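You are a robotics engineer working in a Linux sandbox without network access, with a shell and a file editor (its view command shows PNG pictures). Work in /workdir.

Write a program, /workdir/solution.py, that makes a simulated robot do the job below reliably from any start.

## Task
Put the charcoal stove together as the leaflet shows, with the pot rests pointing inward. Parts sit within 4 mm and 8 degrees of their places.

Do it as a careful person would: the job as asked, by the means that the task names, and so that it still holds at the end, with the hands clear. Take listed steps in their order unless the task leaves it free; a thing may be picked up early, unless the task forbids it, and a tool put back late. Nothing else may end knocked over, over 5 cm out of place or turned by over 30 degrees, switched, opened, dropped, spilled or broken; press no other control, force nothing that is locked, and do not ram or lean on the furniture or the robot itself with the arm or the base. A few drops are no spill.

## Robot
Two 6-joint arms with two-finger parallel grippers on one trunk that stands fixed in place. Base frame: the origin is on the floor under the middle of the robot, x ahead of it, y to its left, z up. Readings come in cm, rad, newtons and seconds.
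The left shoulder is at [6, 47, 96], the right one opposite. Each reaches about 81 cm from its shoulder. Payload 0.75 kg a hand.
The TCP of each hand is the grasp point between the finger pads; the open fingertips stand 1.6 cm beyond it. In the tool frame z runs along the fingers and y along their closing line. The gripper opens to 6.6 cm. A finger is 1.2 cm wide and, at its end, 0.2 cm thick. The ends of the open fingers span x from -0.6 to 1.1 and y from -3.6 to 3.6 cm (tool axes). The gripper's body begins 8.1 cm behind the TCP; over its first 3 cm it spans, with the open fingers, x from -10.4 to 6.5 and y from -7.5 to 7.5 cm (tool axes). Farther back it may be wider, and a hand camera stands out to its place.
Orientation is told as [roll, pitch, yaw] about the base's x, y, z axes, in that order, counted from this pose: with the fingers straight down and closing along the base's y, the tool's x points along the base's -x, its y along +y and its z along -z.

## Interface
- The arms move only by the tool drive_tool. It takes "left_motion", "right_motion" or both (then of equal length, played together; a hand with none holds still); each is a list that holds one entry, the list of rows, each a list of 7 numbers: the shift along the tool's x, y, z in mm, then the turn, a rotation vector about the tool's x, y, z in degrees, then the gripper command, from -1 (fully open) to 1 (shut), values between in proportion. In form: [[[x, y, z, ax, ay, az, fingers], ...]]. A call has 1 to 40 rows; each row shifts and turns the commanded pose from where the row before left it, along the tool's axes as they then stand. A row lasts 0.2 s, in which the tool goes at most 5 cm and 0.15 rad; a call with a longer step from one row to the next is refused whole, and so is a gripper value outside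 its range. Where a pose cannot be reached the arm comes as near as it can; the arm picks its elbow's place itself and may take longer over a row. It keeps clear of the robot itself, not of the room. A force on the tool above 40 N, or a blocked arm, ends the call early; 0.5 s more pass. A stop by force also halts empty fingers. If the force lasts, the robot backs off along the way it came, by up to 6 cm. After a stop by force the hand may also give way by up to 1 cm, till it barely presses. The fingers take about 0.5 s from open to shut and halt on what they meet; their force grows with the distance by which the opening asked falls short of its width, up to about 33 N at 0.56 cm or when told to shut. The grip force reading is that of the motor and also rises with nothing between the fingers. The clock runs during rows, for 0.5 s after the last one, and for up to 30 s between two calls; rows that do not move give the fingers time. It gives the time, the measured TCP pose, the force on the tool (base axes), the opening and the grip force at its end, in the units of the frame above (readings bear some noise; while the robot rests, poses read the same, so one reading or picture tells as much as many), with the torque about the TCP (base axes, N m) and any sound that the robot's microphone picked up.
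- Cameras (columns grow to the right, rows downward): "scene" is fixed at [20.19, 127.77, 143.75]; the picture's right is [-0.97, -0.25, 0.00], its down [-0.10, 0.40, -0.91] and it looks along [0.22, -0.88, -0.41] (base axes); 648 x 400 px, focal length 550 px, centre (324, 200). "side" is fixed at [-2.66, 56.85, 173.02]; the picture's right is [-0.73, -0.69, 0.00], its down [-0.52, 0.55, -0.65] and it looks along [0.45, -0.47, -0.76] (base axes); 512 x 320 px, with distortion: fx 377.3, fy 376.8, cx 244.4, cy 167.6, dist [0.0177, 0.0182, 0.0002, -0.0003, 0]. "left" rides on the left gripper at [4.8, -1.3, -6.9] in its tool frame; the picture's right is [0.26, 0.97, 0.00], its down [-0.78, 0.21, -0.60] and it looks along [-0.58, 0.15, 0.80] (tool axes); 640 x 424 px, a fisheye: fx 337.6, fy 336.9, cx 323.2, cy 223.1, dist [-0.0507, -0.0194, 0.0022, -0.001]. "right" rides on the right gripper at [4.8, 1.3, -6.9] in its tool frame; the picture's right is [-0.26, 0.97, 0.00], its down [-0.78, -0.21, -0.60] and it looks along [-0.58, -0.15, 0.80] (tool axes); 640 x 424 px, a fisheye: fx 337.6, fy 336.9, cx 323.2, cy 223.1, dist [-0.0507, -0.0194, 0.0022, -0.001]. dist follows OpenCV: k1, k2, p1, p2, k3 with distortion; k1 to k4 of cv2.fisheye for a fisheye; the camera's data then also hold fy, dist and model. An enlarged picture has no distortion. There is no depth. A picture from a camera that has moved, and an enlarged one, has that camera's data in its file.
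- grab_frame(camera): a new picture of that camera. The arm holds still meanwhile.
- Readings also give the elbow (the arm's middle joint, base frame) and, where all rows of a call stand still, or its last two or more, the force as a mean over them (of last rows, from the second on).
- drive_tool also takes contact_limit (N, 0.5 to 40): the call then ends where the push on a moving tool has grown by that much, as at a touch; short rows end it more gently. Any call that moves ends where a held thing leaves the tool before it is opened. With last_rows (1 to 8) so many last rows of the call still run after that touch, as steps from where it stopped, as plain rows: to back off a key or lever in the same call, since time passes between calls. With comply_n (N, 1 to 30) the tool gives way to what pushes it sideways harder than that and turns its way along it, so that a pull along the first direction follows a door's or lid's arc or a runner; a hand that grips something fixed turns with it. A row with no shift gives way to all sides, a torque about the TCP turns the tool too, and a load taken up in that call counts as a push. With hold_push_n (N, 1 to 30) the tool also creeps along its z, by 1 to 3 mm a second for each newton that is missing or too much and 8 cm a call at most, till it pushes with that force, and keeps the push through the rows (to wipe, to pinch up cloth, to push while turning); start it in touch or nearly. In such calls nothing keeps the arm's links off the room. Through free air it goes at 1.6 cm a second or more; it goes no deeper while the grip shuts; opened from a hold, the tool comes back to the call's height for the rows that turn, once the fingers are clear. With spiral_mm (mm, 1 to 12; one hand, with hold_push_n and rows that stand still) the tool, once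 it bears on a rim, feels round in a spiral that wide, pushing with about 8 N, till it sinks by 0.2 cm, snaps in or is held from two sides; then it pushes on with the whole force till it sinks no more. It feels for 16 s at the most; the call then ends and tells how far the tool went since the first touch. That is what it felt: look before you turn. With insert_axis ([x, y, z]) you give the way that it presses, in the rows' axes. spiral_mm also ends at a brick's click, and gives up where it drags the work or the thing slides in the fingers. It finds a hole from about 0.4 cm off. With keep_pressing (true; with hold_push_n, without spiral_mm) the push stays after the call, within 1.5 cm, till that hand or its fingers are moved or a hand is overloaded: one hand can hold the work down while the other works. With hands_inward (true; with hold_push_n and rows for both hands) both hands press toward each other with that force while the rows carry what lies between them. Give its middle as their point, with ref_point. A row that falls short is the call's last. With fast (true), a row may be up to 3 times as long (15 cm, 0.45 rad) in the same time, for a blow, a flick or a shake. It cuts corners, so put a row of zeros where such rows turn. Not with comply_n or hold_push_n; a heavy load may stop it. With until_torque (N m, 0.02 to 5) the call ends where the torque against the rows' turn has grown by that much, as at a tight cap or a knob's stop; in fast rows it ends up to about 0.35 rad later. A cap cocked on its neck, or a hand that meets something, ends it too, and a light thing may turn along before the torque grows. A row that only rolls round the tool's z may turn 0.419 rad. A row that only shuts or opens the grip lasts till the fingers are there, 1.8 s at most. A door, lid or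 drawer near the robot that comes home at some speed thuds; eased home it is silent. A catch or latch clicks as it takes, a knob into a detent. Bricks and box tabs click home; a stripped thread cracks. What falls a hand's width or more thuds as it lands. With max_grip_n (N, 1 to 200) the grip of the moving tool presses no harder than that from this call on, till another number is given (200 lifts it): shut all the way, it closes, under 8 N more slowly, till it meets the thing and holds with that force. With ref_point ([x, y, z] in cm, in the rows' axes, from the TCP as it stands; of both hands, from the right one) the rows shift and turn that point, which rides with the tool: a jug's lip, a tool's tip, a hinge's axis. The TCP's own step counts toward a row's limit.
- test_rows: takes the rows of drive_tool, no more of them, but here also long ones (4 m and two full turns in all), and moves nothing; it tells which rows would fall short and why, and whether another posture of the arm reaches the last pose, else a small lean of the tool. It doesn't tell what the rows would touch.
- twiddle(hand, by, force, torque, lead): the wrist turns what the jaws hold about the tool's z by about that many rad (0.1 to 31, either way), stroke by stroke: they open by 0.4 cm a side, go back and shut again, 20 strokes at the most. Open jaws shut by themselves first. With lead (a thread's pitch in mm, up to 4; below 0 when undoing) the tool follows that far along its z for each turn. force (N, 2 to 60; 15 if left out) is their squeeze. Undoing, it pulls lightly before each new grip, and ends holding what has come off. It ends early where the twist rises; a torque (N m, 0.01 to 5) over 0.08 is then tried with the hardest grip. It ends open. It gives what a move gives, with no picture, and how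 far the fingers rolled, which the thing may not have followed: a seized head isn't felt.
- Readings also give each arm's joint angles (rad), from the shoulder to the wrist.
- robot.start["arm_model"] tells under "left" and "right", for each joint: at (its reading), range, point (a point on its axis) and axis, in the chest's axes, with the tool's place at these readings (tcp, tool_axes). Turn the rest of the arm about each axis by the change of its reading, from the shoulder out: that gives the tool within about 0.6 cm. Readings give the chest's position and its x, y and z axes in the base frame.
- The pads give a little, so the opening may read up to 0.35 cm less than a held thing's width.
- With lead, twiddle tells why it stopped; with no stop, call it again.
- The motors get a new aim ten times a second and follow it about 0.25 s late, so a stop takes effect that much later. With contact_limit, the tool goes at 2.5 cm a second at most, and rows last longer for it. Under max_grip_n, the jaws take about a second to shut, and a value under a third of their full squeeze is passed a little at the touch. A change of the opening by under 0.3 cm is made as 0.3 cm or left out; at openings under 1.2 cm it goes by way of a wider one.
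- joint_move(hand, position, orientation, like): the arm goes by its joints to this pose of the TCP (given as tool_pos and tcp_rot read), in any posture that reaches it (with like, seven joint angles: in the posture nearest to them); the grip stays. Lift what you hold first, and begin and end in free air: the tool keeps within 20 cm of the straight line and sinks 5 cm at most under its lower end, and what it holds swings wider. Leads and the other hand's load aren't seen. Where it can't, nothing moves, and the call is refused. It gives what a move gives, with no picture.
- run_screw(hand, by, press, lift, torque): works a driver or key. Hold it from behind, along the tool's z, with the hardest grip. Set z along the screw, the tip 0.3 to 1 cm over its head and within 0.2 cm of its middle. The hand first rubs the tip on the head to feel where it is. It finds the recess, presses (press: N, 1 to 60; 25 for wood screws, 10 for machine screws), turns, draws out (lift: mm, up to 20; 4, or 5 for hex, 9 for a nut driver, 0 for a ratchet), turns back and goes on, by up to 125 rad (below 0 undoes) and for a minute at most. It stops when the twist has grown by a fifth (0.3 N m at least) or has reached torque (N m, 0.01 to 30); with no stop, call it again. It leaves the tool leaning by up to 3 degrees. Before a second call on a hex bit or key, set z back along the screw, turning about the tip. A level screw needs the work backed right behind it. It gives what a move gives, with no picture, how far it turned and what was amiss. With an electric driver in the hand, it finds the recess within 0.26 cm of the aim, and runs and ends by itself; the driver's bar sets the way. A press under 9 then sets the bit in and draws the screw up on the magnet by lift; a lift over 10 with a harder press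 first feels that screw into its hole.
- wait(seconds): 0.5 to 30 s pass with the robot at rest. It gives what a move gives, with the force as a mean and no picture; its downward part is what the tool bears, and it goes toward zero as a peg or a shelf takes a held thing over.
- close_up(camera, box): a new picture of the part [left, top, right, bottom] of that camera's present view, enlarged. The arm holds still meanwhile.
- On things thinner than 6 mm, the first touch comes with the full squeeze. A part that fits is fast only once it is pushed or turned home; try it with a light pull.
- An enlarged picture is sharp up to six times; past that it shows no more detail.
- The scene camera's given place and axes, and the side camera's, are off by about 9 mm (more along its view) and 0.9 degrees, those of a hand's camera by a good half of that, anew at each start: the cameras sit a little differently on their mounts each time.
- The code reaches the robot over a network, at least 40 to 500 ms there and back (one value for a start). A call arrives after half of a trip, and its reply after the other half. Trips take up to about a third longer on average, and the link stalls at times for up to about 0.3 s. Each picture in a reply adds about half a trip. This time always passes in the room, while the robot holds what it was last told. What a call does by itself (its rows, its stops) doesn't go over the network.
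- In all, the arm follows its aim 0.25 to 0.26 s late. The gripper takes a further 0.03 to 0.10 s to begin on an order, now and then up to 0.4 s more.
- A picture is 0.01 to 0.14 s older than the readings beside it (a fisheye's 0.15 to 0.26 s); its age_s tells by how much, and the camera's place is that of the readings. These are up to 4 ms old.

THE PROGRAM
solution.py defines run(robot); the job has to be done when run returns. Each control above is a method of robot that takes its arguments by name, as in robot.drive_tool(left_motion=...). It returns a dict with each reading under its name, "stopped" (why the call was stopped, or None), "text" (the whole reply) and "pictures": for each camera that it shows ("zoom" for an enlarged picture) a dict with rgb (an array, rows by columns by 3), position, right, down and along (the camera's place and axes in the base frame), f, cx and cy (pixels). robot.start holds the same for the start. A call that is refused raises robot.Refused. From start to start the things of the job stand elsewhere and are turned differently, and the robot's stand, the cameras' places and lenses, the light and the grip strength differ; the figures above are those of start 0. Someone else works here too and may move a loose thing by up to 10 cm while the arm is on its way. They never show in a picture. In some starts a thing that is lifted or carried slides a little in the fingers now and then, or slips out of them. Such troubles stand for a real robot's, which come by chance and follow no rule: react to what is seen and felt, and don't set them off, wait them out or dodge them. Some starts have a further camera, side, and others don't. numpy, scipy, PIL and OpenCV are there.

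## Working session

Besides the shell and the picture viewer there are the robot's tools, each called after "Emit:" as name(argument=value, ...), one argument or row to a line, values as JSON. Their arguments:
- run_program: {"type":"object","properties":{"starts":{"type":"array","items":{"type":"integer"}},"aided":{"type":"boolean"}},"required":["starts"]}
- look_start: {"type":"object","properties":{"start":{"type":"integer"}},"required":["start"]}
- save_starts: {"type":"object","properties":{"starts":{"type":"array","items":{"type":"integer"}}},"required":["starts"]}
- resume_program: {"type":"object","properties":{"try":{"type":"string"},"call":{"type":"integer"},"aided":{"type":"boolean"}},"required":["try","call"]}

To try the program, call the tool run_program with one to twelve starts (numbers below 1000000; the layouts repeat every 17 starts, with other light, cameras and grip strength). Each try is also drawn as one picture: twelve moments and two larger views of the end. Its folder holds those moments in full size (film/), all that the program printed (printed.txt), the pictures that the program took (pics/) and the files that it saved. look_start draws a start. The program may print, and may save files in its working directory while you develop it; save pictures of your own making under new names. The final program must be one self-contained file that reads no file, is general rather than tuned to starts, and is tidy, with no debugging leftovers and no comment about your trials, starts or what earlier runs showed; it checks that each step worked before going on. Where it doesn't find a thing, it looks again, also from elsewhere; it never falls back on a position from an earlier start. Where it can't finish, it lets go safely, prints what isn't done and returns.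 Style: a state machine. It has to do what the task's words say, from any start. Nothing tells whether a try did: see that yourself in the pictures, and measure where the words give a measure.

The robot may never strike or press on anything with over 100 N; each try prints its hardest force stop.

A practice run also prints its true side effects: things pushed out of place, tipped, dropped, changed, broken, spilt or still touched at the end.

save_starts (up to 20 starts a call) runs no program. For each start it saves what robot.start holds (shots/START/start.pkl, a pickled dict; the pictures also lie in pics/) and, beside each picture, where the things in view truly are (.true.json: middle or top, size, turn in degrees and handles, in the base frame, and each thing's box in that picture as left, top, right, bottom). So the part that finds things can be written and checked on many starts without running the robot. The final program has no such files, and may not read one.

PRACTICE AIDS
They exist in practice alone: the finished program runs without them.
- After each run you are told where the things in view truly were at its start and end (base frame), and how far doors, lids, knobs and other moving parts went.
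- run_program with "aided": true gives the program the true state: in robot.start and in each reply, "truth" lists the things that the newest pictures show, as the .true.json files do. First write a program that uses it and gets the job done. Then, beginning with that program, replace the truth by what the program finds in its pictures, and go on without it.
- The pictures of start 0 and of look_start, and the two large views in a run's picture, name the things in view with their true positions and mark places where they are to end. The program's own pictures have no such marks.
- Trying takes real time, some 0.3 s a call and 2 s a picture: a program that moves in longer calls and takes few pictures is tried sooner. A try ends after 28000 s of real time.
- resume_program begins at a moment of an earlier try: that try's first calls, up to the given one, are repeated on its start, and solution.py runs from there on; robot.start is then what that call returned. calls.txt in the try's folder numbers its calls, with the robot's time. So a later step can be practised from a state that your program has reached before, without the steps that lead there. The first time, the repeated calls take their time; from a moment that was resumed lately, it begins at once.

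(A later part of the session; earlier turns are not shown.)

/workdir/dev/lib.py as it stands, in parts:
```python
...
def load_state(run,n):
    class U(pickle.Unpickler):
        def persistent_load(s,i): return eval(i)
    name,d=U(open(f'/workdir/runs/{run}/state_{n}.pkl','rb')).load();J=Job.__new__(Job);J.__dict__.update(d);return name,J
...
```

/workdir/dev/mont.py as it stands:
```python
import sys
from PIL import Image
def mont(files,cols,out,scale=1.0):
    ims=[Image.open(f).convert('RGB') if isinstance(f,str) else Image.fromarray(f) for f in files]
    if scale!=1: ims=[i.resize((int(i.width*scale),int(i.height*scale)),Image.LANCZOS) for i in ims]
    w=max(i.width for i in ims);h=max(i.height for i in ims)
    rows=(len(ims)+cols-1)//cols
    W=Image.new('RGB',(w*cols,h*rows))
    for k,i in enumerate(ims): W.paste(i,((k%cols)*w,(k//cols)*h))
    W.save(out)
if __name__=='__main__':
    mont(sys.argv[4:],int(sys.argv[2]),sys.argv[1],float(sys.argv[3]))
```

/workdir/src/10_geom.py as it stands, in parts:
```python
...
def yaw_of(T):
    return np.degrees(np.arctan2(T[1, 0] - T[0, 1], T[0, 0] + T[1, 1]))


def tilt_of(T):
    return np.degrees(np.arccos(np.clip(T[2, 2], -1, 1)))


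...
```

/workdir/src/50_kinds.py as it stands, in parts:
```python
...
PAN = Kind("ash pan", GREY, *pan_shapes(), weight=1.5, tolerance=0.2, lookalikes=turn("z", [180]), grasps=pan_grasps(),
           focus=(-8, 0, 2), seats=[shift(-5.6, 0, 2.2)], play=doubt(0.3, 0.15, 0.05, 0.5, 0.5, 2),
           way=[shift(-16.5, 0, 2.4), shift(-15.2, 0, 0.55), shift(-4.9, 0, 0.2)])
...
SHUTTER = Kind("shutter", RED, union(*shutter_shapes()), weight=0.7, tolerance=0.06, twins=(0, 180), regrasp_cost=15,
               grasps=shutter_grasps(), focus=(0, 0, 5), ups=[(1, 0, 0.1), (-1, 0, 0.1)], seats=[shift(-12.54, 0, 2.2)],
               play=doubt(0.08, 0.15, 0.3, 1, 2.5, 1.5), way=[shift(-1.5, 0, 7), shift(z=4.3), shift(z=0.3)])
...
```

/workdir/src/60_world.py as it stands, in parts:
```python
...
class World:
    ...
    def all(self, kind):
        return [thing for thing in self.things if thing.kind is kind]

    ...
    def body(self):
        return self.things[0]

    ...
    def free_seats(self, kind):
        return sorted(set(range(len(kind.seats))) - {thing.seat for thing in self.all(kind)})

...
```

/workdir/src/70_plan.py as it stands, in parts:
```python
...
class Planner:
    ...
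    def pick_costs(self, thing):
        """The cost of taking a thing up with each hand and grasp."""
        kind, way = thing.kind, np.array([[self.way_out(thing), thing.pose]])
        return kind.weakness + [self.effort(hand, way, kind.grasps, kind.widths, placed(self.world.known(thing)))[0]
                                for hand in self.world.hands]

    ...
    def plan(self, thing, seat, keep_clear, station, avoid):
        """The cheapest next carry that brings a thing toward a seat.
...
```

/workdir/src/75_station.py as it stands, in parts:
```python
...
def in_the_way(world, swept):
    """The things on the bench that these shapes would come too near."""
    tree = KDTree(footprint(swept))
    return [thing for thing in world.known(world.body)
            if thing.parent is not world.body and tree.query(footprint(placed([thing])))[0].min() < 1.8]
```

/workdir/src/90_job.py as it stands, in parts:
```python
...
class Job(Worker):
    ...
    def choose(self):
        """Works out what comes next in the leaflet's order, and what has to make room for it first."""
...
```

```bash
cd /workdir; cat src/90_job.py src/65_hunt.py
```

```text
# ---------------------------------------------------------------- the job

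class Job(Worker):
    """A state machine: each state is a method that gives the next one, or None at the end."""
    SURVEY = [(21, 40, 110, 0), (24, 14, 110, 8), (41, 30, 108, 0), (44, 46, 108, 0)]
    AIMS = [(0, 0), (-0.15, 0), (0.15, 0), (0, 0.2), (0, -0.2), (-0.35, 0), (0.35, 0)]
    MOST_STEPS, MOST_TROUBLES, MOST_FITTINGS = 250, 24, 4

    def __init__(self, robot):
        super().__init__(robot)
        self.mishaps = Trouble, robot.Refused
        self.plan = self.way_back = self.body_way = self.trouble = None
        self.troubles, self.failed_grasps, self.body_placed, self.reviewed = 0, [], False, False

    def run(self):
        state = self.survey
        for _ in range(self.MOST_STEPS):
            try:
                state = state()
            except self.mishaps as trouble:
                print("Trouble:", trouble)
                self.trouble, self.troubles = trouble, self.troubles + 1
                state = self.recover if self.troubles < self.MOST_TROUBLES else None
            if state is None:
                break
        self.finish()

    def survey(self):
        """Looks over the bench with both hands, and then at each thing closely."""
        world, views = self.world, []
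        for x, y, z, lean in self.SURVEY:
            self.rig.move({arm: arm.joints(fingers_down(x, -y * arm.sign, z, lean)) for arm in self.rig.arms})
            for hand in world.hands:
                if hand.wood is None:
                    world.calibrate(hand)
                view = world.view(hand)
                views.append((hand, hand.arm.q, view))
                for thing in world.known():
                    world.measure(hand, view, thing)
                for thing in world.things:
                    if thing.lost:
                        worth, match, local = world.find(hand, view, thing, world.SEARCHED)
                        if worth > SURE + 0.04:
                            world.settle(hand, thing, match, local)
        self.rig.move({hand.arm: self.home(hand) for hand in world.hands})
        for thing in world.known():
            self.confirm(thing, thing.middle)
        for thing in world.things:
            thing.doubtful = thing.lost and not self.search(thing)
            if thing.lost and thing.kind not in LEAFLET:
                raise Trouble("the %s can't be found" % thing.kind.name)
        for rack in RACKS:
            world.unpack(*world.all(rack))
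        world.chart(views)
        return self.check

    def choose(self):
        """Works out what comes next in the leaflet's order, and what has to make room for it first."""
        world = self.world
        kind = next((kind for kind in LEAFLET if world.free_seats(kind)), None)
        if kind is None:
            return None if self.reviewed else self.review
        if kind is PAN and any(pan.parent is world.body and in_mouth(pan) for pan in world.all(PAN)):
            return self.slide_pan
        if not self.body_placed and self.body_way is None:
            self.body_way = way_to_station(self.planner, FROM_ABOVE)
            self.body_placed = self.body_way is None
        body_path = [] if self.body_placed else [(BODY, T) for T in self.body_way]
        mouth_path = [(part, world.body.pose @ part.seats[seat] @ T) for part in (PAN, SHUTTER)
                      for seat in world.free_seats(part) for T in part.way]
        held = list(filter(None, map(world.held, world.hands)))
        blocking = [thing for thing in in_the_way(world, mouth_path or body_path) if thing.kind in FROM_ABOVE]
        if body_path and not (mouth_path or held or blocking):
            return self.move_body
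        urgent = held + [thing for thing in world.loose(kind) if thing.parent is world.body] + blocking
        strays = [thing for thing in world.loose(kind) if thing.strayed]
        for things in filter(None, [urgent[:1]] if urgent else [strays[:1], world.loose(kind)]):
            keep_clear, station = [], None
            if things[0].kind in FROM_ABOVE and mouth_path + body_path:
                keep_clear, station = mouth_path + body_path, self.body_way[-1] if body_path else world.body.pose
            self.plan = self.planner.next_carry(things, keep_clear, station, self.failed_grasps)
            if self.plan:
                break
        if held:
            self.plan = self.plan or self.way_back
            return self.put
        return self.plan and self.pick

    def pick(self):
        """Takes the planned thing up."""
        thing, hand, grasp = self.plan.thing, self.plan.hand, self.plan.grasp
        self.reviewed = False
        self.go_home(self.world.other(hand))
        self.reach_for(hand, thing, grasp, self.plan.width)
        way = np.array([self.planner.way_out(thing), thing.pose])
        self.way_back = dataclasses.replace(self.plan, base=thing.parent, way=inv(thing.parent.pose) @ way)
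        self.take(hand, thing, grasp, self.plan.width)
        hand.arm.load = thing.kind.weight
        self.lead(hand, thing, way[0])
        self.watch(hand, thing, self.world.bench)
        return self.put

    def put(self):
        """Carries the held thing to its seat, or to its place on the bench, and lets it go there."""
        thing, hand, base, way = self.plan.thing, self.plan.hand, self.plan.base, self.plan.way
        self.go_home(self.world.other(hand))
        self.travel(hand, hand.joints(base.pose @ way[0] @ inv(thing.local)))
        self.watch(hand, thing, base)
        for T in way[1:-2]:
            self.lead(hand, thing, base.pose @ T)
            self.watch(hand, thing, base)
        if not any(self.insert(hand, thing, base, way, *offset) for offset in self.AIMS):
            raise Trouble("the %s doesn't go in" % thing.kind.name)
        thing.hand_to(base)
        if base is self.world.body and self.plan is not self.way_back:
            thing.put(base, shift(z=-thing.kind.way[-1][2, 3]) @ way[-1], thing.kind.play)
            thing.fittings += 1
        else:
            thing.put(base, way[-1], thing.leeway())
        thing.doubtful = True
        self.let_go([hand])
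        return self.check

    def slide_pan(self):
        """Slides the pan, which lies in the mouth, to its stop by the knob."""
        world, seat = self.world, shift(0.15, 0, 0.1) @ PAN.seats[0]
        pan, = world.all(PAN)
        ways = np.array([[pan.pose, world.body.pose @ seat]])
        costs = KNOB.blindness + [self.planner.effort(hand, ways, KNOB.grasps, KNOB.widths,
                                                      placed(world.known(pan)))[0] for hand in world.hands]
        if np.isinf(costs.min()):
            return None
        hand, grasp = (some[k] for some, k in zip((world.hands, KNOB.grasps), divmod(costs.argmin(), costs.shape[1])))
        self.go_home(world.other(hand))
        self.reach_for(hand, pan, grasp, KNOB.widths[0])
        entry = shift(min((pan.local - seat)[0, 3], -1.6)) @ seat
        self.take(hand, pan, grasp, KNOB.widths[0])
        try:
            self.feed(hand, pan, world.body, entry, seat)
        finally:
            pan.hand_to(world.body)
            pan.put(world.body, shift(min((pan.local - PAN.seats[0])[0, 3], 0)) @ PAN.seats[0], PAN.play)
            pan.doubtful, pan.fittings = True, pan.fittings + 1
        self.let_go([hand])
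        return self.check

    def check(self):
        """Makes sure where each doubtful thing is, and whether it sits in a seat."""
        for thing in self.world.things:
            if thing.doubtful:
                if thing.lost or not self.inspect(thing):
                    thing.lost = True
                    if not (self.search(thing) if thing.kind is BODY else self.hunt(thing)):
                        print("The %s can't be found." % thing.kind.name)
                        return None
                past_mending = self.world.locked(thing) or thing.fittings >= self.MOST_FITTINGS
                thing.seat, thing.doubtful = seat_of(thing, 3 if past_mending else 1), False
        return self.choose

    def move_body(self):
        """Carries the body by both handles to where the arms reach into it."""
        world, body, hands = self.world, self.world.body, self.world.hands
        holds = handle_holds(self.planner, self.body_way)[1]
        for hand in hands:
            self.go_home(hand)
        for hand in hands:
            self.reach_for(hand, body, holds[hand], BODY.widths[0])
        self.grip(hands, BODY.widths[0])
        start, station, hover = body.pose, self.body_way[-1], shift(z=0.9)
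        holds = {hand: inv(start) @ hand.pose for hand in hands}
        self.body_way = None
        for T, share, free in ([(hover @ start, 0.5, True)] * 2
                               + [(hover @ blend(start, station, t), 0.5, True) for t in np.linspace(0.2, 1, 5)]
                               + [(station, 0, False)]):
            for hand in hands:
                hand.arm.load = share * BODY.weight
            self.glide({hand: T @ holds[hand] for hand in hands}, 4, free)
            body.put(world.bench, shift(*T[:2, 3]) @ turn("z", yaw_of(T)), body.leeway())
        self.let_go(hands)
        if not self.inspect(body):
            raise Missing(body)
        self.body_placed = norm((body.pose - station)[:3, 3]) < 1.5 and angle_between(body.pose, station) < 6
        return self.choose

    def review(self):
        """Looks at every part once more, from above and at the mouth."""
        world, eyes = self.world, []
        parts = [thing for thing in world.things if thing.parent is world.body]
        for thing in parts:
            thing.loosen(thing.kind.play / 4)
            thing.doubtful = True
        for point in ((0, 0, 14), (0, 0, 14), (-13, 0, 6)):
            hand = self.aim(apply(world.body.pose, point), 24, eyes, parts)
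            for thing, seen in zip(parts, self.keep_in_sight(hand, [world.body] + parts)[1:]):
                thing.doubtful = thing.doubtful and not seen or seat_of(thing) is None
        self.reviewed = True
        return self.check

    def recover(self):
        """Gets the hands free after a trouble, and doubts what it may have changed."""
        world, empty = self.world, []
        if world.on_bench is None:
            return self.survey
        if isinstance(self.trouble, Missing):
            self.trouble.thing.doubtful = True
        elif self.plan:
            self.failed_grasps.append(self.plan.grasp)
        for hand in world.hands:
            thing = world.held(hand)
            if thing and hand.arm.opening < 0.15:
                thing.hand_to(world.bench)
                thing.lost = thing.doubtful = True
                hand.arm.load = 0.0
            if not world.held(hand) and self.beside(hand):
                empty.append(hand)
                for thing in self.beside(hand):
                    thing.doubtful = thing.parent not in world.hands and thing.kind in [BODY] + LEAFLET
        if world.body.doubtful:
            self.body_way, self.body_placed = None, False
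        if empty:
            self.let_go(empty)
        for hand in filter(world.held, world.hands):
            self.lead(hand, world.held(hand), self.planner.way_out(world.held(hand)))
        return self.check

    def finish(self):
        """Puts back what is still held, takes the hands away and tells what is left undone."""
        world = self.world
        with contextlib.suppress(*self.mishaps):
            if any(map(world.held, world.hands)):
                self.plan = self.way_back
                self.put()
        for hand in world.hands:
            with contextlib.suppress(*self.mishaps):
                if self.beside(hand):
                    self.let_go([hand])
                self.go_home(hand)
        undone = [kind.name for kind in LEAFLET for seat in range(len(kind.seats))
                  if seat not in map(seat_of, world.all(kind))]
        print("Not fitted: " + ", ".join(undone) if undone else "The stove is put together.")


def run(robot):
    Job(robot).run()


# ---------------------------------------------------------------- finding a part that may lie anyhow

class Sight:
    """What one picture tells about poses of a lost thing."""

    def __init__(self, world, hand, view, thing):
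        self.view, self.kind, self.back = view, thing.kind, inv(hand.camera.pose)
        self.screens = world.screens(hand, thing)
        unlike = [other for other in world.known() if other.kind.colour != thing.kind.colour]
        mask, blind = world.unexplained(hand, view, thing.kind, self.screens, world.screens(hand, thing, *unlike))
        self.stain = cv2.GaussianBlur(np.select([mask, blind], [1.0, 0.0], -0.3 if thing.kind.colour == GREY else -0.7), (0, 0), 2)
        self.depth, explained = np.full(mask.shape, 999, np.float32), np.zeros_like(view.edge_maps[0])
        for other in world.known(thing):
            points = apply(self.back @ other.pose, other.kind.cloud)
            column, row = np.clip(np.rint(view.project(points)).astype(int), 0, view.size - 1).T
            np.minimum.at(self.depth, (row, column), norm(points, axis=1).astype(np.float32))
            trace = Trace(view, other.kind.shape, self.back @ other.pose, self.screens, 2000)
            explained[(trace.layers, *trace.pixels.astype(int).T[::-1] // 2)] = 1
        explained = ndimage.maximum_filter(explained, (3, 9, 9), mode=("wrap", "nearest", "nearest"))
        self.edges = (sum(view.edge_maps) - 0.3) * (1 - 0.9 * explained)
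        self.depth = np.where(view.covered, 0, cv2.erode(self.depth, np.ones((3, 3))))

    def spot(self, points):
        """The pixels of points before the camera, and whether they are in sight."""
        pixels = self.view.project(points)
        return pixels, norm(points, axis=-1) < self.view.read(self.depth, pixels) + 1.0

    def chance(self, places):
        """How likely the thing is to be near each place."""
        pixels, shown = self.spot(apply(self.back, places))
        return np.interp(self.view.read(self.stain, pixels) * shown, (-0.7, -0.3, 0, 0.5), (0.01, 0.06, 0.15, 1))

    def evidence(self, poses):
        """How much of the thing's colour and edges is where each of the poses would have them."""
        kind, view, poses = self.kind, self.view, (self.back @ poses).astype(np.float32)
        turned = lambda vectors: vectors.astype(np.float32) @ poses[:, :3, :3].swapaxes(1, 2)
        points = turned(kind.skin[::2]) + poses[:, None, :3, 3]
        pixels, shown = self.spot(points)
        area = np.maximum(-dot(turned(kind.skin_normals[::2]), unit(points)), 0)
        colour = 4 * (view.read(self.stain, pixels) * shown * area).mean(1)
        points, along, n1, n2 = map(turned, kind.creases)
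        points += poses[:, None, :3, 3]
        pixels, shown = self.spot(points)
        run = view.project(points + 0.1 * along) - pixels
        column, row = np.moveaxis(np.clip(pixels + 0.5, 0, view.size - 1).astype(int) // 2, -1, 0)
        faces = (dot(n1, points) < 0).astype(int) + (dot(n2, points) < 0)
        length = np.array([0, 1, 0.5])[faces] * shown * np.sqrt(1.001 - dot(along, unit(points)) ** 2)
        return colour + 4 * (self.edges[layer_of(run[..., ::-1] * (1, -1)), row, column] * length).mean(1)

    def match(self, T):
        return best_match(self.view, self.kind.shape, self.back @ T, upright_doubt(self.kind, T, 0.3, 4), self.screens)


class Hunt:
    """Lets a lost thing fall onto the known ones in thought, and breeds the poses that fit the pictures best.

    There are two maps of heights to fall on: one leaves out what overhangs the bench above a ceiling.
    """
    CORNER, STEP, TRIALS = np.array([10, -84]), 0.3, 8000
    PROMISING, LIKELY = 2.6, 3.6  # worths of a find

    def __init__(self, world, thing, sights):
        self.kind, self.sights, self.random = thing.kind, sights, np.random.default_rng(len(sights))
        self.heights = np.full((2, 300, 560), world.bench.pose[2, 3])
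        self.ceiling, self.niches = world.bench.pose[2, 3] + 7, world.niches(thing)
        for other in world.known(thing):
            points = apply(other.pose, other.kind.cloud)
            np.maximum.at(self.heights, self.cells(points, points), points[:, 2])
        self.heights[1] = self.heights.max(0)

    def cells(self, points, centres):
        cells = ((points[..., :2] - self.CORNER) / self.STEP).astype(int).clip(0, np.array(self.heights.shape[1:]) - 1)
        return (centres[..., 2] > self.ceiling).astype(int), cells[..., 0], cells[..., 1]

    def landed(self, turns, centres):
        """The poses in which the thing, turned so and with its centre over these places, just touches."""
        poses = np.tile(np.eye(4), (len(turns), 1, 1))
        poses[:, :3, :3], poses[:, :3, 3] = turns, centres - turns @ self.kind.centre
        points = ball_middles(poses, np.r_[self.kind.creases[0][::2], self.kind.points[::6]])
        poses[:, 2, 3] += (self.heights[self.cells(points, centres[:, None])] - points[..., 2]).max(1)
        return poses

    def centres(self, poses):
        return poses[:, :3, :3] @ self.kind.centre + poses[:, :3, 3]

    def evidence(self, poses):
        return np.mean([sight.evidence(poses) for sight in self.sights], axis=0)

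    def scattered(self, point, reach):
        """Resting poses around a point, most of them where the pictures show the thing's colour."""
        spots = np.moveaxis(np.indices(self.heights.shape)[1:], 0, -1) * self.STEP + self.CORNER
        places = np.concatenate([spots, self.heights[..., None]], axis=-1)[:, ::2, ::2]
        chance = np.max([np.prod([sight.chance(places + z * Z) for sight in self.sights], 0) for z in (0.6, 2, 4, 6)], 0)
        chance = ndimage.gaussian_filter(chance, np.array([0, 0.5, 0.5]) * self.kind.radius)
        chance = (chance * np.exp(-(norm((places - point)[..., :2], axis=-1) / reach) ** 2)).ravel()
        centres = self.random.choice(places.reshape(-1, 3), self.TRIALS, p=chance / chance.sum())
        poses = self.landed(Rotation.from_quat(self.random.normal(size=(self.TRIALS, 4))).as_matrix(), centres)
        return self.climb(poses, lambda poses: -self.centres(poses)[:, 2], np.geomspace(0.5, 0.1, 35), 0)

    def climb(self, poses, worth, angles, stride):
        """Shakes the poses, and keeps each change that adds to the worth."""
        best = worth(poses)
        for angle in angles:
            turns, steps = angle * self.random.normal(size=(2, len(poses), 3)) * self.random.random((2, len(poses), 3))
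            shaken = self.landed(Rotation.from_rotvec(turns).as_matrix() @ poses[:, :3, :3],
                                 self.centres(poses) + stride * steps)
            value = worth(shaken)
            poses, best = np.where((value > best)[:, None, None], shaken, poses), np.maximum(value, best)
        return poses

    def best_distinct(self, poses, count):
        poses = poses[np.argsort(-self.evidence(poses))]
        marks, left, kept = ball_middles(poses, self.kind.points[::25]), np.arange(len(poses)), []
        while len(left) and len(kept) < count:
            kept.append(left[0])
            left = left[norm(marks[left] - marks[left[0]], axis=2).max(1) > 1.3]
        return poses[kept]

    def judge(self, T):
        """The merit in each picture of the thing near a pose, and the pose that the pictures agree on."""
        for _ in range(2):
            matches = [sight.match(T) for sight in self.sights]
            total, pull = inv(upright_doubt(self.kind, T, 0.5, 10)), np.zeros(6)
            for sight, match in zip(self.sights, matches):
                if match.score > 0.5:
                    weight = inv(inv(match.information + np.eye(6)) + upright_doubt(self.kind, T, 0.25, 1))
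                    total, pull = total + weight, pull + weight @ to_step(inv(sight.back @ T) @ match.pose)
            T = T @ to_pose(np.linalg.solve(total, pull))
        return np.array([match.worth * min(1, match.length / (45 * self.kind.radius)) for match in matches]), T

    def likeliest(self, point, reach):
        """The worth, the merits and the pose of the best find within about reach of a point."""
        poses = self.scattered(point, reach)
        flips = Rotation.from_rotvec(np.pi * np.linalg.eigh(np.cov(self.kind.points.T))[1].T).as_matrix()
        for count, angle, rounds in ((600, 0.3, 20), (150, 0.2, 50), (30, 0.15, 80), (8, 0.1, 120)):
            poses = self.best_distinct(poses, count)
            flipped = [self.landed(poses[:8, :3, :3] @ flip, self.centres(poses[:8])) for flip in flips]
            poses = self.climb(np.concatenate([poses, *flipped]), self.evidence,
                               np.geomspace(angle, angle / 2, rounds), 3.5)
        poses = self.best_distinct(np.array([*poses, *self.niches]), 5)
        return max(((evidence + 4 * merits.mean(), merits, T) for evidence, (merits, T)
                    in zip(self.evidence(poses), map(self.judge, poses))), key=first)
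```

```bash
cd /workdir; cat dev/wrap.py dev/lib.py dev/s.sh dev/x_slip.py dev/p_plan.py; dev/s.sh 024_start27; tail -30 runs/024_start27/printed.txt | cut -c1-220
```

```text
# ================= dev wrapper
import os, time, pickle, threading, traceback
cv2.setNumThreads(1)
np.set_printoptions(precision=2, suppress=True, linewidth=200)
class Spy:
    def __init__(s, r, n=0): s.r, s.start, s.Refused, s.n, s.t, s.truth, s.last = r, r.start, r.Refused, n, 0, [], {}
    def __getattr__(s, name):
        def call(**k):
            rep = getattr(s.r, name)(**k); s.n += 1; s.t = rep.get('time', s.t)
            if name == 'grab_frame': s.truth = rep.pop('truth', []); s.pic = rep['pictures'][k['camera']]
            else: s.last = rep
            if rep['stopped'] or 'as far as' in rep['text']:
                a = k.get('hand') or ('left' if 'left_motion' in k else 'right')
                LOG('!!', name, a, rep.get(a + '_tool_pos'), rep.get(a + '_joint angles'), rep['stopped'], [v for key, v in rep.items() if 'as far' in key])
            for key in rep:
                if 'sound' in key or 'heard' in key: LOG('!! sound', rep[key])
            return rep
        return call
_log = open('log.txt', 'w'); _rec = open('views.pkl', 'wb'); _mov = open('moves.pkl', 'wb'); _t0 = time.time()
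def LOG(*a): print('%d %.0fs' % (SPY.n, SPY.t), *a, file=_log, flush=True)
def _st(T): s = to_step(T); return '[%.2f %.2f %.2f|%.1f %.1f %.1f]' % (*s[:3], *np.degrees(s[3:]))
def _mid(th, T): return _st(shift(*-th.kind.middle) @ T @ shift(*th.kind.middle))
def _patch(c, n):
    def deco(f):
        old = getattr(c, n); setattr(c, n, functools.wraps(old)(lambda *a, **k: f(old, *a, **k)))
    return deco
_merits = []; _best = best_match
def best_match(*a): m = _best(*a); _merits.append(m.worth); return m
_off = off_course
def off_course(*a): r = _off(*a); LOG('   off beside %.2f short %.2f' % r); return r
def _snap(W, h, tag): pickle.dump((SPY.n, tag, h.name, h.arm.opening, h.camera.local, h.pose, [(x.kind.name, isinstance(x.kind, Rack), x.seen_from(h.camera)[0]) for x in W.known()]), _rec); _rec.flush()
@_patch(World, 'view')
def _(old, W, h):
    v = old(W, h); pickle.dump((SPY.n, 'pic', {**SPY.pic, 'rgb': cv2.imencode('.jpg', v.rgb, [cv2.IMWRITE_JPEG_QUALITY, 96, cv2.IMWRITE_JPEG_SAMPLING_FACTOR, cv2.IMWRITE_JPEG_SAMPLING_FACTOR_444])[1]}, h.wood, SPY.truth), _rec); _snap(W, h, 'before'); return v
@_patch(World, 'measure')
def _(old, W, h, v, x, *a):
    _merits.clear(); A = x.seen_from(h.camera)[0]; r = old(W, h, v, x, *a); _snap(W, h, 'after')
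    if r is not None or x.kind is BODY or x.parent is h: LOG('   see', h.name[0], x.kind.name, r, np.array(_merits), _mid(x, inv(A) @ x.seen_from(h.camera)[0]), 'grip' + _st(shift(-.35, 0, -1) @ x.local @ JOB.plan.grasp @ shift(.35, 0, 1)) if x.parent is h else '')
    return r
@_patch(World, 'find')
def _(old, W, h, v, x, *a):
    r = old(W, h, v, x, *a)
    if r[0] > .4: LOG('   find', h.name[0], x.kind.name, '%.2f' % r[0], apply(r[2], x.kind.middle), round(yaw_of(r[2])), round(tilt_of(r[2])))
    return r
@_patch(World, 'settle')
def _(old, W, h, *a): old(W, h, *a); _snap(W, h, 'after')
@_patch(Rig, 'move')
def _(old, R, routes, *a, **k):
    pre = {arm: (arm.q.copy(), arm.lag.copy()) for arm in routes}; old(R, routes, *a, **k)
    for arm, q in routes.items(): pickle.dump((SPY.n, arm.name, *pre[arm], np.atleast_2d(q)[-1], arm.joints(arm.command), arm.q, arm.heading, arm.load, a, SPY.last[arm.name + '_ft_force'], SPY.last[arm.name + '_ft_torque']), _mov); _mov.flush()
    for arm, q in routes.items(): LOG('  move', arm.name[0], arm.read_pose[:3, 3].round(1), 'err', (arm.read_pose - arm.tool(np.atleast_2d(q)[-1]))[:3, 3], 'F', np.round(SPY.last[arm.name + '_ft_force']))
@_patch(Rig, 'set_fingers')
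def _(old, R, o, *a): old(R, o, *a); LOG('  fingers', [(a.name[0], round(float(v), 2), a.opening, SPY.last[a.name + '_gripper_force']) for a, v in o.items()])
def _state(old, J):
    W = J.world; p = J.plan
    J.rig.robot = W.robot = J.mishaps = None
    class P(pickle.Pickler):
        def persistent_id(s, o):
            if isinstance(o, Kind): return 'LAID_OUT[%d]' % LAID_OUT.index(o) if isinstance(o, Rack) else [n for n, k in globals().items() if k is o][0]
            if isinstance(o, type) and globals().get(o.__name__) is o: return o.__name__
            if isinstance(o, Exception): return 'None'
    with open('state_%d.pkl' % SPY.n, 'ab') as f: P(f).dump((old.__name__, J.__dict__))
    J.rig.robot = W.robot = SPY; J.mishaps = Trouble, SPY.Refused
    LOG('STATE', old.__name__, '(%.0f real %.0f cpu)' % (time.time() - _t0, time.process_time()), *((p.thing.kind.name, p.hand.name, 'to', 'body' if p.base is W.body else 'BENCH', apply(p.way[-1], p.thing.kind.middle).round(), 'cost %.1f' % p.cost, 'at', p.thing.middle.round(1), 'tilt %.0f' % (180 - tilt_of(p.thing.pose @ p.grasp)), p.grasp[:3, 3].round(1)) if old.__name__ == 'pick' else ()))
    if STOP and eval(STOP, globals(), dict(state=old.__name__, J=J, W=W, p=p)): return None
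    dd = [x for x in W.things if x.doubtful or old.__name__ == 'review']
    try: r = old(J)
    except J.mishaps as e: LOG('TROUBLE', e); raise
    if old.__name__ in ('check', 'review'):
        for x in dd:
            if x.parent is W.body: LOG(old.__name__.upper(), x.kind.name, x.seat, _mid(x, inv(nearest_seat(x)[1]) @ x.local))
    if old.__name__ in ('survey', 'move_body'): LOG('WORLD %.2f' % W.bench.pose[2, 3], *['%s(%.1f %.1f %.0f)' % (x.kind.name[:5], *x.middle[:2], yaw_of(x.pose)) for x in W.known()])
    return r
for _n in 'survey choose pick put slide_pan check move_body review recover'.split(): _patch(Job, _n)(_state)
def run(robot):
    global SPY, JOB
    dog = threading.Timer(LIMIT, lambda: (print('WATCHDOG', flush=True), os._exit(3))); dog.daemon = True; dog.start()
    SPY = Spy(robot, RESUME[1] if RESUME else 0); JOB = Job(SPY)
    if RESUME:
        class U(pickle.Unpickler):
            def persistent_load(s, i): return eval(i)
        name, d = U(open('/workdir/runs/%s/state_%d.pkl' % RESUME, 'rb')).load()
        JOB.__dict__.update(d); JOB.rig.robot = JOB.world.robot = SPY; JOB.mishaps = Trouble, SPY.Refused; Job.survey = getattr(Job, name)
    try: JOB.run()
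    except Exception: traceback.print_exc(-4); LOG('CRASH', traceback.format_exc())
    LOG('END (%.0f real %.0f cpu)' % (time.time() - _t0, time.process_time())); dog.cancel()
"""loads src/*.py for offline use"""
import sys,pickle,glob,json,time,os
for _f in sorted(glob.glob('/workdir/src/*.py')): exec(compile(open(_f).read(),_f,'exec'))
sys.path.insert(0,'/workdir/dev')
from mont import mont
np.set_printoptions(precision=2,suppress=True,linewidth=200)
NONE=np.zeros((0,3,3))
def bright(v,sc=1): return cv2.resize((255*(v.rgb/255)**.65).astype(np.uint8),None,fx=sc,fy=sc,interpolation=cv2.INTER_CUBIC)
def draw(im,v,sh,T,screens=NONE,col=(0,255,0)):
    sc=im.shape[0]/v.rgb.shape[0]
    for u,w in np.rint((Trace(v,sh,T,screens,3000).pixels+.5)*sc-.5).astype(int):
        if 0<=w<im.shape[0] and 0<=u<im.shape[1]: im[w,u]=col
    return im
def truth(s):
    out={}
    for f in glob.glob(f'/workdir/shots/{s}/pics/*.true.json'):
        for t in json.load(open(f))['things']: out[tuple(t['centre'])]=t
    return list(out.values())
def unpack(p):
    return {**p,'rgb':cv2.imdecode(p['rgb'],1)} if p['rgb'].ndim<3 else p
def records(run):
    out={}
    with open(f'/workdir/runs/{run}/views.pkl','rb') as f:
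        for _ in range(100000):
            try: r=pickle.load(f)
            except Exception: break
            out.setdefault(r[0],{})[r[1]]=r[2:]
    return out
def kind_of(name,rack=False): return [k for k in [*LAID_OUT,*LEAFLET,SHUTTER_STAND,REST_STAND] if k.name==name and isinstance(k,Rack)==rack][0]
def view_of(rec):
    v=View(unpack(rec['pic'][0]),rec['pic'][1]);h,op,cam=rec['before'][:3]
    v.cover(apply(inv(cam),fingers_shape(round(op,1)).triangles),4);return v
def load_state(run,n):
    class U(pickle.Unpickler):
        def persistent_load(s,i): return eval(i)
    name,d=U(open(f'/workdir/runs/{run}/state_{n}.pkl','rb')).load();J=Job.__new__(Job);J.__dict__.update(d);return name,J
def moves(run):
    out=[]
    with open(f'/workdir/runs/{run}/moves.pkl','rb') as f:
        for _ in range(100000):
            try: out.append(pickle.load(f))
            except Exception: break
    return out
_st0=pickle.load(open('/workdir/shots/0/start.pkl','rb'));ARMS={n:Arm(n,_st0) for n in('right','left')}
#!/bin/bash
# s.sh run [from to] : outline, or all lines in a call range
f=/workdir/runs/$1/log.txt
if [ -z "$2" ]; then grep -a "CHECK\|REVIEW\|STATE pick\|STATE move\|STATE slide\|TROUBLE\|CRASH\|END\|sound" $f | sed -E 's/\([0-9]+ real [0-9]+ cpu\) //; s/STATE //; s/ +/ /g; s/, approached as.*//; s/; the commanded.*//' | cut -c1-130
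else awk -v a=$2 -v b=$3 '$1>=a && $1<=b' $f | grep -a -v "${4:-zzzz}" | sed -E 's/\([0-9]+ real [0-9]+ cpu\)//; s/ +/ /g; s/\[ /[/g; s/-0\.00?\b/0/g; s/\b0\.00?\b/0/g; s/\b0\././g' | cut -c1-150; fi

Job.MOST_TROUBLES = 12
_put = Job.put; _done = set()
def _slip(J):
    p = J.plan; x, h = p.thing, p.hand
    key = x.kind if x.kind is not REST else x
    if x.kind in (SHUTTER, LINING, REST) and key not in _done and p.base is J.world.body:
        _done.add(key); rnd = np.random.default_rng(int(abs(x.middle[1]) * 100)); f = rnd.uniform(0, .8) ** 2
        d = apply(p.base.pose @ p.way[0], x.kind.middle) - x.middle
        J.glide({h: shift(*d * (f, f, f)) @ h.pose}, 10)
        J.rig.set_fingers({h.arm: h.arm.opening + 0.8}); J.glide({h: shift(z=2) @ h.pose}); J.rig.set_fingers({h.arm: 0})
        raise Trouble('TEST DROP %.2f' % f)
    return _put(J)
Job.put = _slip
import os;os.environ['OPENBLAS_NUM_THREADS']='1'
from lib import *
def true_world(s):
    class R: start=pickle.load(open(f'/workdir/shots/{s}/start.pkl','rb'))
    rig=Rig(R);W=World(R,rig.arms);W.bench.local=shift(z=74);W.things=[]
    def add(k,T): x=Thing(k,W.bench);x.local=T;x.lost=False;W.things.insert(0 if k is BODY else 99,x)
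    tr=truth(s)
    for t in tr:
        n=t['name'];P=shift(*t['centre'][:2]);y=t.get('yaw',t.get('turn',t.get('yaw_deg',0)))
        if n=='stove body': add(BODY,P@shift(.5))
        if n=='clay lining': add(LINING,P@turn('z',y)@shift(-6.8))
        if n=='cast grate': add(GRATE,P@turn('z',y+90))
        if n=='ash pan': add(PAN,P@turn('z',y+90))
        if n=='air shutter': add(SHUTTER,P@shift(z=1.2));add(SHUTTER_STAND,P)
        if n=='pot rest': add(REST,P@shift(2.6,0,1.17))
    add(REST_STAND,shift(*np.mean([x.local[:2,3] for x in W.all(REST)],0)))
    S=W.SEARCHED;W.off_bench=S[(S[:,0]<W.body.pose[0,3]-29)|(S[:,0]>70)&(S[:,1]<0)]
    H=S[(abs(S-(46,3,0))<(16,58,1)).all(1)];W.on_bench=H[KDTree(W.off_bench).query(H)[0]>6]
    W.fence=ConvexHull(np.r_[W.on_bench[:,:2],footprint(placed(W.known())),[h.arm.shoulder[:2] for h in W.hands]]).equations
    return W
def shuffle(W,seed):
    r=np.random.default_rng(seed)
    for x in W.things:
        if x.kind in (LINING,GRATE,PAN):
            for _ in range(300):
                T=shift(*x.middle[:2]+r.normal(size=2)*5)@turn('z',r.uniform(0,360))@x.kind.lies[0]
                p=apply(T,x.kind.points)[:,:2];m=p.mean(0)
                if KDTree(footprint(placed(W.known(x)))).query(p)[0].min()>2 and W.body.pose[0,3]-23<m[0]<70 and m[1]<55 and (m[1]>10 or m[0]<64) and min(norm(m-(6,47)),norm(m-(6,-47)))<66: x.local=T;break
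def dry(s,drop=None):
    W=true_world(s%17)
    if s>16: shuffle(W,s)
    W.fence=ConvexHull(np.r_[W.on_bench[:,:2],footprint(placed(W.known())),[h.arm.shoulder[:2] for h in W.hands]]).equations
    W.robot.Refused=KeyError;J=Job(W.robot);J.world=J.planner.world=W;out=[];t=time.time()
    for _ in range(26):
        st=J.choose()
        if st==J.review: break
        if st is None: out.append('FAIL'+str([(x.kind.name,x.middle.round()[:2].tolist(),round(yaw_of(x.pose))) for k in LEAFLET for x in W.loose(k)][:1]));break
        if st==J.move_body: way=J.body_way;hc=handle_holds(J.planner,way)[0];W.body.local=shift(z=-74)@way[-1];J.body_placed=True;J.body_way=None;out.append('B(%.0f,%.0f,%.0f)%.0f'%(*way[-1][:2,3],yaw_of(way[-1]),hc));continue
        p=J.plan;x=p.thing;out.append(f"{x.kind.name.split()[-1][0]}{p.hand.name[0].upper()}{p.cost:.0f}"+('' if p.base is W.body else '*(%.0f,%.0f%s)'%(*apply(p.way[-1],x.kind.middle)[:2],' %d'%norm(x.kind.lies[:,2,:3]-p.way[-1][2,:3],axis=1).argmin())))
        if drop and drop(W,x,out): continue
        x.parent,x.local=p.base,p.way[-1]
        if drop and x.strayed and p.base is W.body: break
        if p.base is W.body: x.seat,x.local=nearest_seat(x)
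    else: out.append('LOOP')
    print(s,*out,'%.0fs'%(time.time()-t),flush=True);return J
if __name__=='__main__':
    for s in map(int,sys.argv[1:]): dry(s)
32 66s pick grate right to BENCH [ 31. -54. 1.] cost 7.0 at [29.9 3.6 75.1] tilt 0 [0. 0.4 2.8]
57 108s pick ash pan right to body [-12. 0. 4.] cost 1.5 at [ 33.6 -16.2 75. ] tilt 20 [-4.4 -3.7 2.7]
62 117s TROUBLE the ash pan isn't where it was
80 173s END (153 real 38 cpu)
Trouble: the ash pan isn't where it was
Not fitted: ash pan, shutter, grate, lining, lining, lining, pot rest, pot rest, pot rest
```

```bash
cd /workdir; dev/s.sh 024_start27 62 80 'move\|see.*lining\|see.*rest\|see.*shut'; ls runs/024_start27 | grep state; cd dev; cat show.py; timeout 100 python3 show.py 024_start27 2 1 73 75 77 78 2>&1 | tail -3
```

```text
62 117s see r ash pan False [.05 .07] [0 0 0|0 0 0] 
62 117s TROUBLE the ash pan isn't where it was
62 117s STATE recover 
63 119s fingers [('r', 3.8, 3.79, 0)]
64 121s STATE check 
66 125s fingers [('r', 6.6, 6.6, .1)]
67 125s see r ash pan False [.12 .21] [0 0 0|0 0 0] 
67 125s see r grate True [.81] [-.01 -.15 .21|-.3 0 0] 
69 129s see r ash pan False [.07 .1 ] [0 0 0|0 0 0] 
69 129s see r body True [.68] [.11 .05 .09|.1 -.1 .1] 
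71 134s see r ash pan False [.08 .12] [0 0 0|0 0 0] 
71 134s see r body None [] [0 0 0|0 0 0] 
73 137s see r body None [] [0 0 0|0 0 0] 
75 142s see r body True [.71] [-.05 .05 -.10|-.1 .3 .2] 
77 151s see r body True [.67] [-.03 .10 -.15|0 .1 0] 
79 156s see r body True [.69] [.08 -.07 -.13|-.2 -.1 0] 
79 156s STATE choose 
80 173s END 
state_0.pkl
state_32.pkl
state_42.pkl
state_54.pkl
state_57.pkl
state_62.pkl
state_64.pkl
state_79.pkl
"""show.py run cols scale n[:x0,y0,x1,y1][b|c|r] ...   (b: before, c: colours, r: raw)"""
from lib import *
import re
run,cols,sc=sys.argv[1],int(sys.argv[2]),float(sys.argv[3]);R=records(run);ims=[]
for a in sys.argv[4:]:
    if '_' in a: R=records(a);continue
    n,crop,mode=re.match(r'(\d+)(?::([\d,]+))?(\w*)',a).groups();n=max(k for k in R if k<=int(n) and 'pic' in R[k]);rec=R[n];v=view_of(rec)
    h,op,cam,T,things=rec['before' if mode=='b' or 'after' not in rec else 'after'];im=bright(v,sc)
    if mode=='c': im=cv2.resize(np.array([[200,180,120],[90,90,255],[255,0,0]],np.uint8)[v.colours]*~v.covered[...,None],None,fx=sc,fy=sc)
    elif mode!='r':
        tri=[apply(T,kind_of(k,r).shape.triangles) for k,r,T in things]
        for i,(k,r,T) in enumerate(things): draw(im,v,kind_of(k,r).shape,T,np.concatenate([NONE]+tri[:i]+tri[i+1:]),(0,255,0) if k=='body' else (0,255,255))
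    if crop: x0,y0,x1,y1=(int(int(c)*sc) for c in crop.split(','));im=im[y0:y1,x0:x1].copy()
    cv2.putText(im,f'{n} {h[0]}',(4,16),0,.55,(255,255,0),1);ims.append(im)
mont(ims,cols,'/workdir/pics/a.png')
```

View /workdir/pics/a.png

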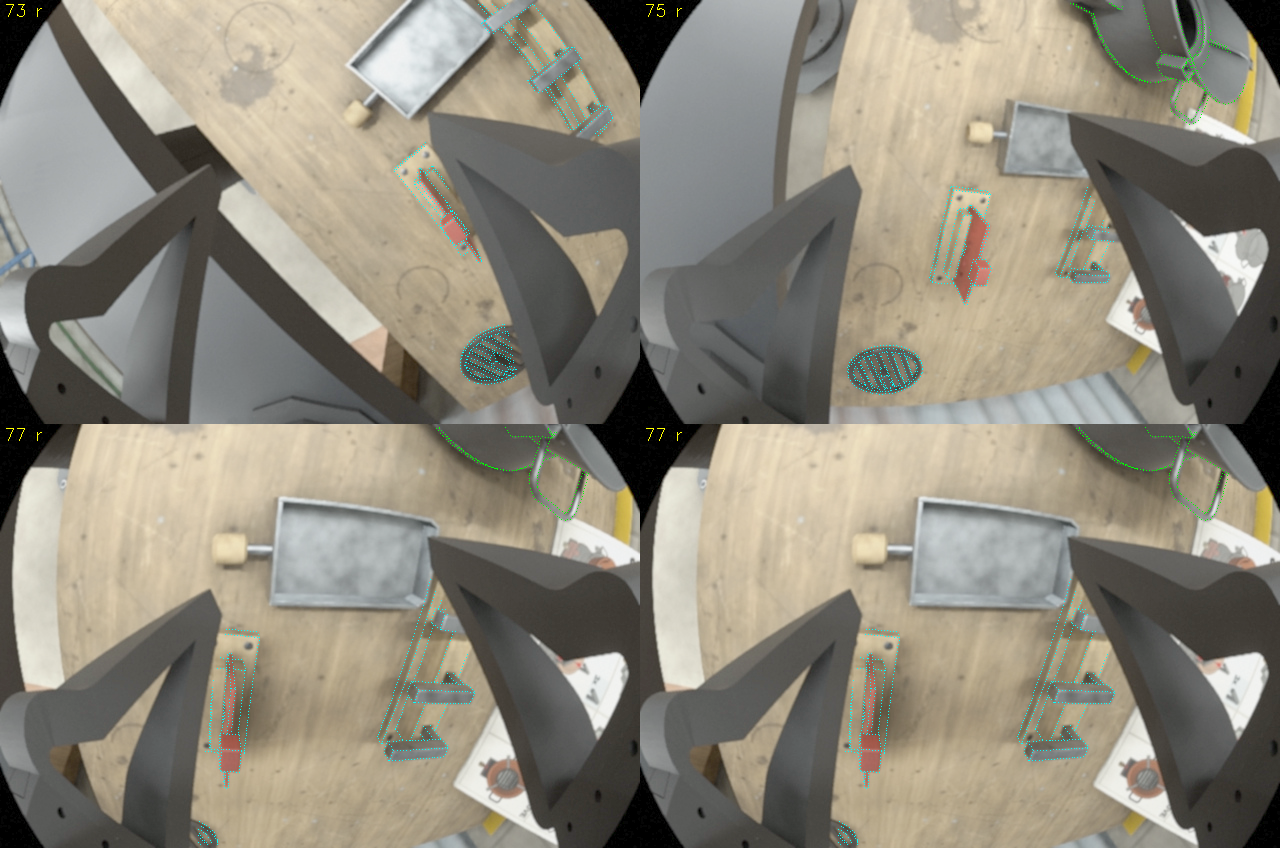

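```bash
cd /workdir/dev; cat > /tmp/t.py <<'E'
from lib import *
n,J=load_state('024_start27',79);W=J.world
for x in W.things: print(x.kind.name,x.middle,round(yaw_of(x.pose)),round(tilt_of(x.pose)),x.parent is W.bench)
pan,=W.all(PAN);c=J.planner.pick_costs(pan)
print(c[0].reshape(4,8,2).transpose(0,2,1))
t=time.time();print(J.choose(),time.time()-t,J.plan and J.plan.cost)
mouth=[(part, W.body.pose @ part.seats[seat] @ T) for part in (PAN, SHUTTER) for seat in W.free_seats(part) for T in part.way]
print([x.kind.name for x in in_the_way(W,mouth)])
E
PYTHONPATH=. timeout 200 python3 /tmp/t.py
```

```text
Traceback (most recent call last):
  File "/tmp/t.py", line 1, in <module>
    from lib import *
  File "/workdir/dev/lib.py", line 3, in <module>
    for _f in sorted(glob.glob('/workdir/src/*.py')): exec(compile(open(_f).read(),_f,'exec'))
                                                      ~~~~^^^^^^^^^^^^^^^^^^^^^^^^^^^^^^^^^^^^
  File "/workdir/src/10_geom.py", line 7, in <module>
    import cv2
ModuleNotFoundError: No module named 'cv2'
```

```bash
cd /workdir/dev; echo $PYTHONPATH; cat > /workdir/dev/py <<'E'
#!/bin/bash
cd /workdir/dev; OPENBLAS_NUM_THREADS=1 PYTHONPATH=/workdir/dev:$PYTHONPATH timeout ${T:-500} python3 "$@"
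E
chmod +x py; ./py /tmp/t.py; cat ed.py
```

```text
body [53.22  5.53 81.32] 1 0 True
lining [44.8  51.31 77.74] 88 0 True
lining [59.83 32.82 77.74] -67 0 True
lining [38.35 35.42 77.74] -4 0 True
grate [ 31.19 -53.82  75.16] 20 0 True
ash pan [ 43.08 -16.4   75.26] 114 180 True
shutter's stand [ 37.   -29.82  75.41] -179 0 True
pot rests' stand [ 56.01 -24.56  75.99] 1 0 True
shutter [ 37.   -29.81  78.88] -179 0 False
pot rest [ 53.49 -30.67  78.3 ] 0 3 False
pot rest [ 53.41 -24.65  78.33] 1 3 False
pot rest [ 53.24 -18.66  78.27] 1 3 False
[[[inf inf inf inf inf inf inf inf]
  [inf inf inf inf inf inf inf inf]]

 [[inf inf inf inf inf inf inf inf]
  [inf inf inf inf inf inf inf inf]]

 [[inf inf inf inf inf inf inf inf]
  [inf inf inf inf inf inf inf inf]]

 [[inf inf inf inf inf inf inf inf]
  [inf inf inf inf inf inf inf inf]]]
None 0.5873570442199707 None
[]
def sub(f,a,b):
    import glob
    f=(glob.glob('/workdir/src/%s*'%f) or [f])[0];s=open(f).read(); assert s.count(a)==1,(f,a[:60],s.count(a)); open(f,'w').write(s.replace(a,b))
```

```bash
cd /workdir; dev/s.sh 024_start23 | tail -42; ls runs/024_start23 | grep state | sed 's/state_//; s/.pkl//' | sort -n | tail -12 | tr '\n' ' '
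```

```text
32 70s pick grate right to BENCH [ 52. -51. 1.] cost 7.1 at [31.7 3.8 75.3] tilt 10 [ 0. -0.5 2.7]
65 120s pick ash pan right to body [-12. 0. 4.] cost 2.9 at [ 38.2 -17.1 75.1] tilt 20 [-4.4 -3.7 2.7]
100 169s CHECK ash pan None [-4.99 0.15 -0.01|0.1 -0.1 -0.3]
100 169s slide_pan (150 real 20 cpu)
128 211s CHECK ash pan 0 [0.06 -0.10 0.00|-0.0 -0.1 1.1]
128 211s pick shutter right to body [-13. 0. 6.] cost 1.5 at [ 37.7 -30. 79. ] tilt 41 [-0.4 0. 7.7]
154 271s pick shutter right to body [-13. 0. 6.] cost 1.3 at [ 39.1 -17.1 77.7] tilt 40 [0.4 0. 7.7]
187 328s CHECK shutter 0 [-0.01 -0.02 0.09|0.2 0.3 0.1]
187 328s move_body (291 real 41 cpu)
221 388s TROUBLE stopped in row 10 (right hand): the arm was blocked
227 403s move_body (356 real 45 cpu)
263 466s pick grate right to body [0. 0. 9.] cost 0.0 at [ 52.1 -50.6 75.2] tilt 0 [ 0. -0.4 2.8]
294 512s CHECK grate 0 [0.03 -0.03 -0.09|0.4 -0.1 -0.0]
294 512s pick lining left to body [ 3. 6. 13.] cost 2.5 at [35.4 39.1 77.8] tilt 21 [9.2 2.3 7.7]
318 566s pick lining left to BENCH [40. 46. 2.] cost 25.9 at [29.7 19.1 75.9] tilt 48 [ 4.4 -6.6 3.5]
347 618s pick lining left to body [ 3. 6. 13.] cost 9.3 at [39.9 46.5 76.1] tilt 56 [6.7 6.6 7.5]
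381 678s CHECK lining 0 [0.14 0.11 0.02|-0.2 0.0 1.4]
381 678s pick lining left to body [-7. 0. 13.] cost 4.4 at [56.8 31. 77.7] tilt 36 [ 9.2 -2.2 7.7]
422 737s CHECK lining 1 [0.18 0.13 0.02|0.3 -0.1 1.4]
422 737s pick lining left to body [ 3. -6. 13.] cost 7.0 at [57.8 48.2 77.7] tilt 62 [8.2 4.6 7.5]
463 802s CHECK lining 2 [0.03 -0.16 0.05|0.3 -0.2 -0.5]
463 802s pick pot rest right to body [-4. -8. 15.] cost 0.4 at [ 54. -25. 78.3] tilt 3 [-1. 0. 7.]
527 1023s TROUBLE no place to look from
585 1266s TROUBLE no place to look from
656 1574s END (1490 real 432 cpu)
357 378 381 391 419 422 434 460 463 479 527 585 
```

```bash
cd /workdir; dev/s.sh 024_start23 214 224 'see'; dev/py show.py 024_start23 2 1 482 484 486 488 490 492 2>&1 | tail -3
```

```text
214 373s move r [53.6 -8.6 86.2] err [.09 -. -.45] F [-2. -1. -12.]
214 373s move l [52.4 18.6 86.1] err [-.16 -. -.59] F [. . -12.]
215 375s move r [53.4 -8.7 85.9] err [-.1 -.08 -.76] F [9. 7. -11.]
215 375s move l [52.4 18.5 86.1] err [-.21 -.06 -.54] F [. -1. -11.]
216 378s move r [51.4 -10.4 85.6] err [-.08 . -1.02] F [11. 9. -11.]
216 378s move l [47.2 16.5 86.8] err [.09 -.03 .08] F [8. -3. -10.]
217 380s move r [49.1 -11.9 85.5] err [-.22 .02 -1.14] F [14. 10. -14.]
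217 380s move l [41.6 14.2 86.9] err [-.12 -.07 .18] F [6. -4. -10.]
218 383s move r [47.1 -13.4 85.5] err [-.18 -.09 -1.22] F [18. 14. -13.]
218 383s move l [36.7 11.7 87.2] err [.22 -.13 .4 ] F [5. -4. -10.]
219 386s !! drive_tool left [31.52, 9.39, 86.87] [.967, .333, 0, 1.805, .024, .766, -1.737] stopped in row 10 (right hand): the arm was blocked; the c
221 388s TROUBLE stopped in row 10 (right hand): the arm was blocked; the commanded pose is now the measured one
221 388s STATE recover 
222 390s fingers [('r', 1.69, 1.66, .1), ('l', 1.69, 1.66, 0)]
223 392s move r [44.4 -16.4 93.8] err [-.02 -.35 1.79] F [2. 2. -2.]
223 392s move l [30.8 11.1 91.6] err [-.12 .43 -.37] F [-. -. -2.]
223 392s STATE check 
224 399s move l [20.4 46.1 109.2] err [-.6 .11 .18] F [2. -. 2.]
```

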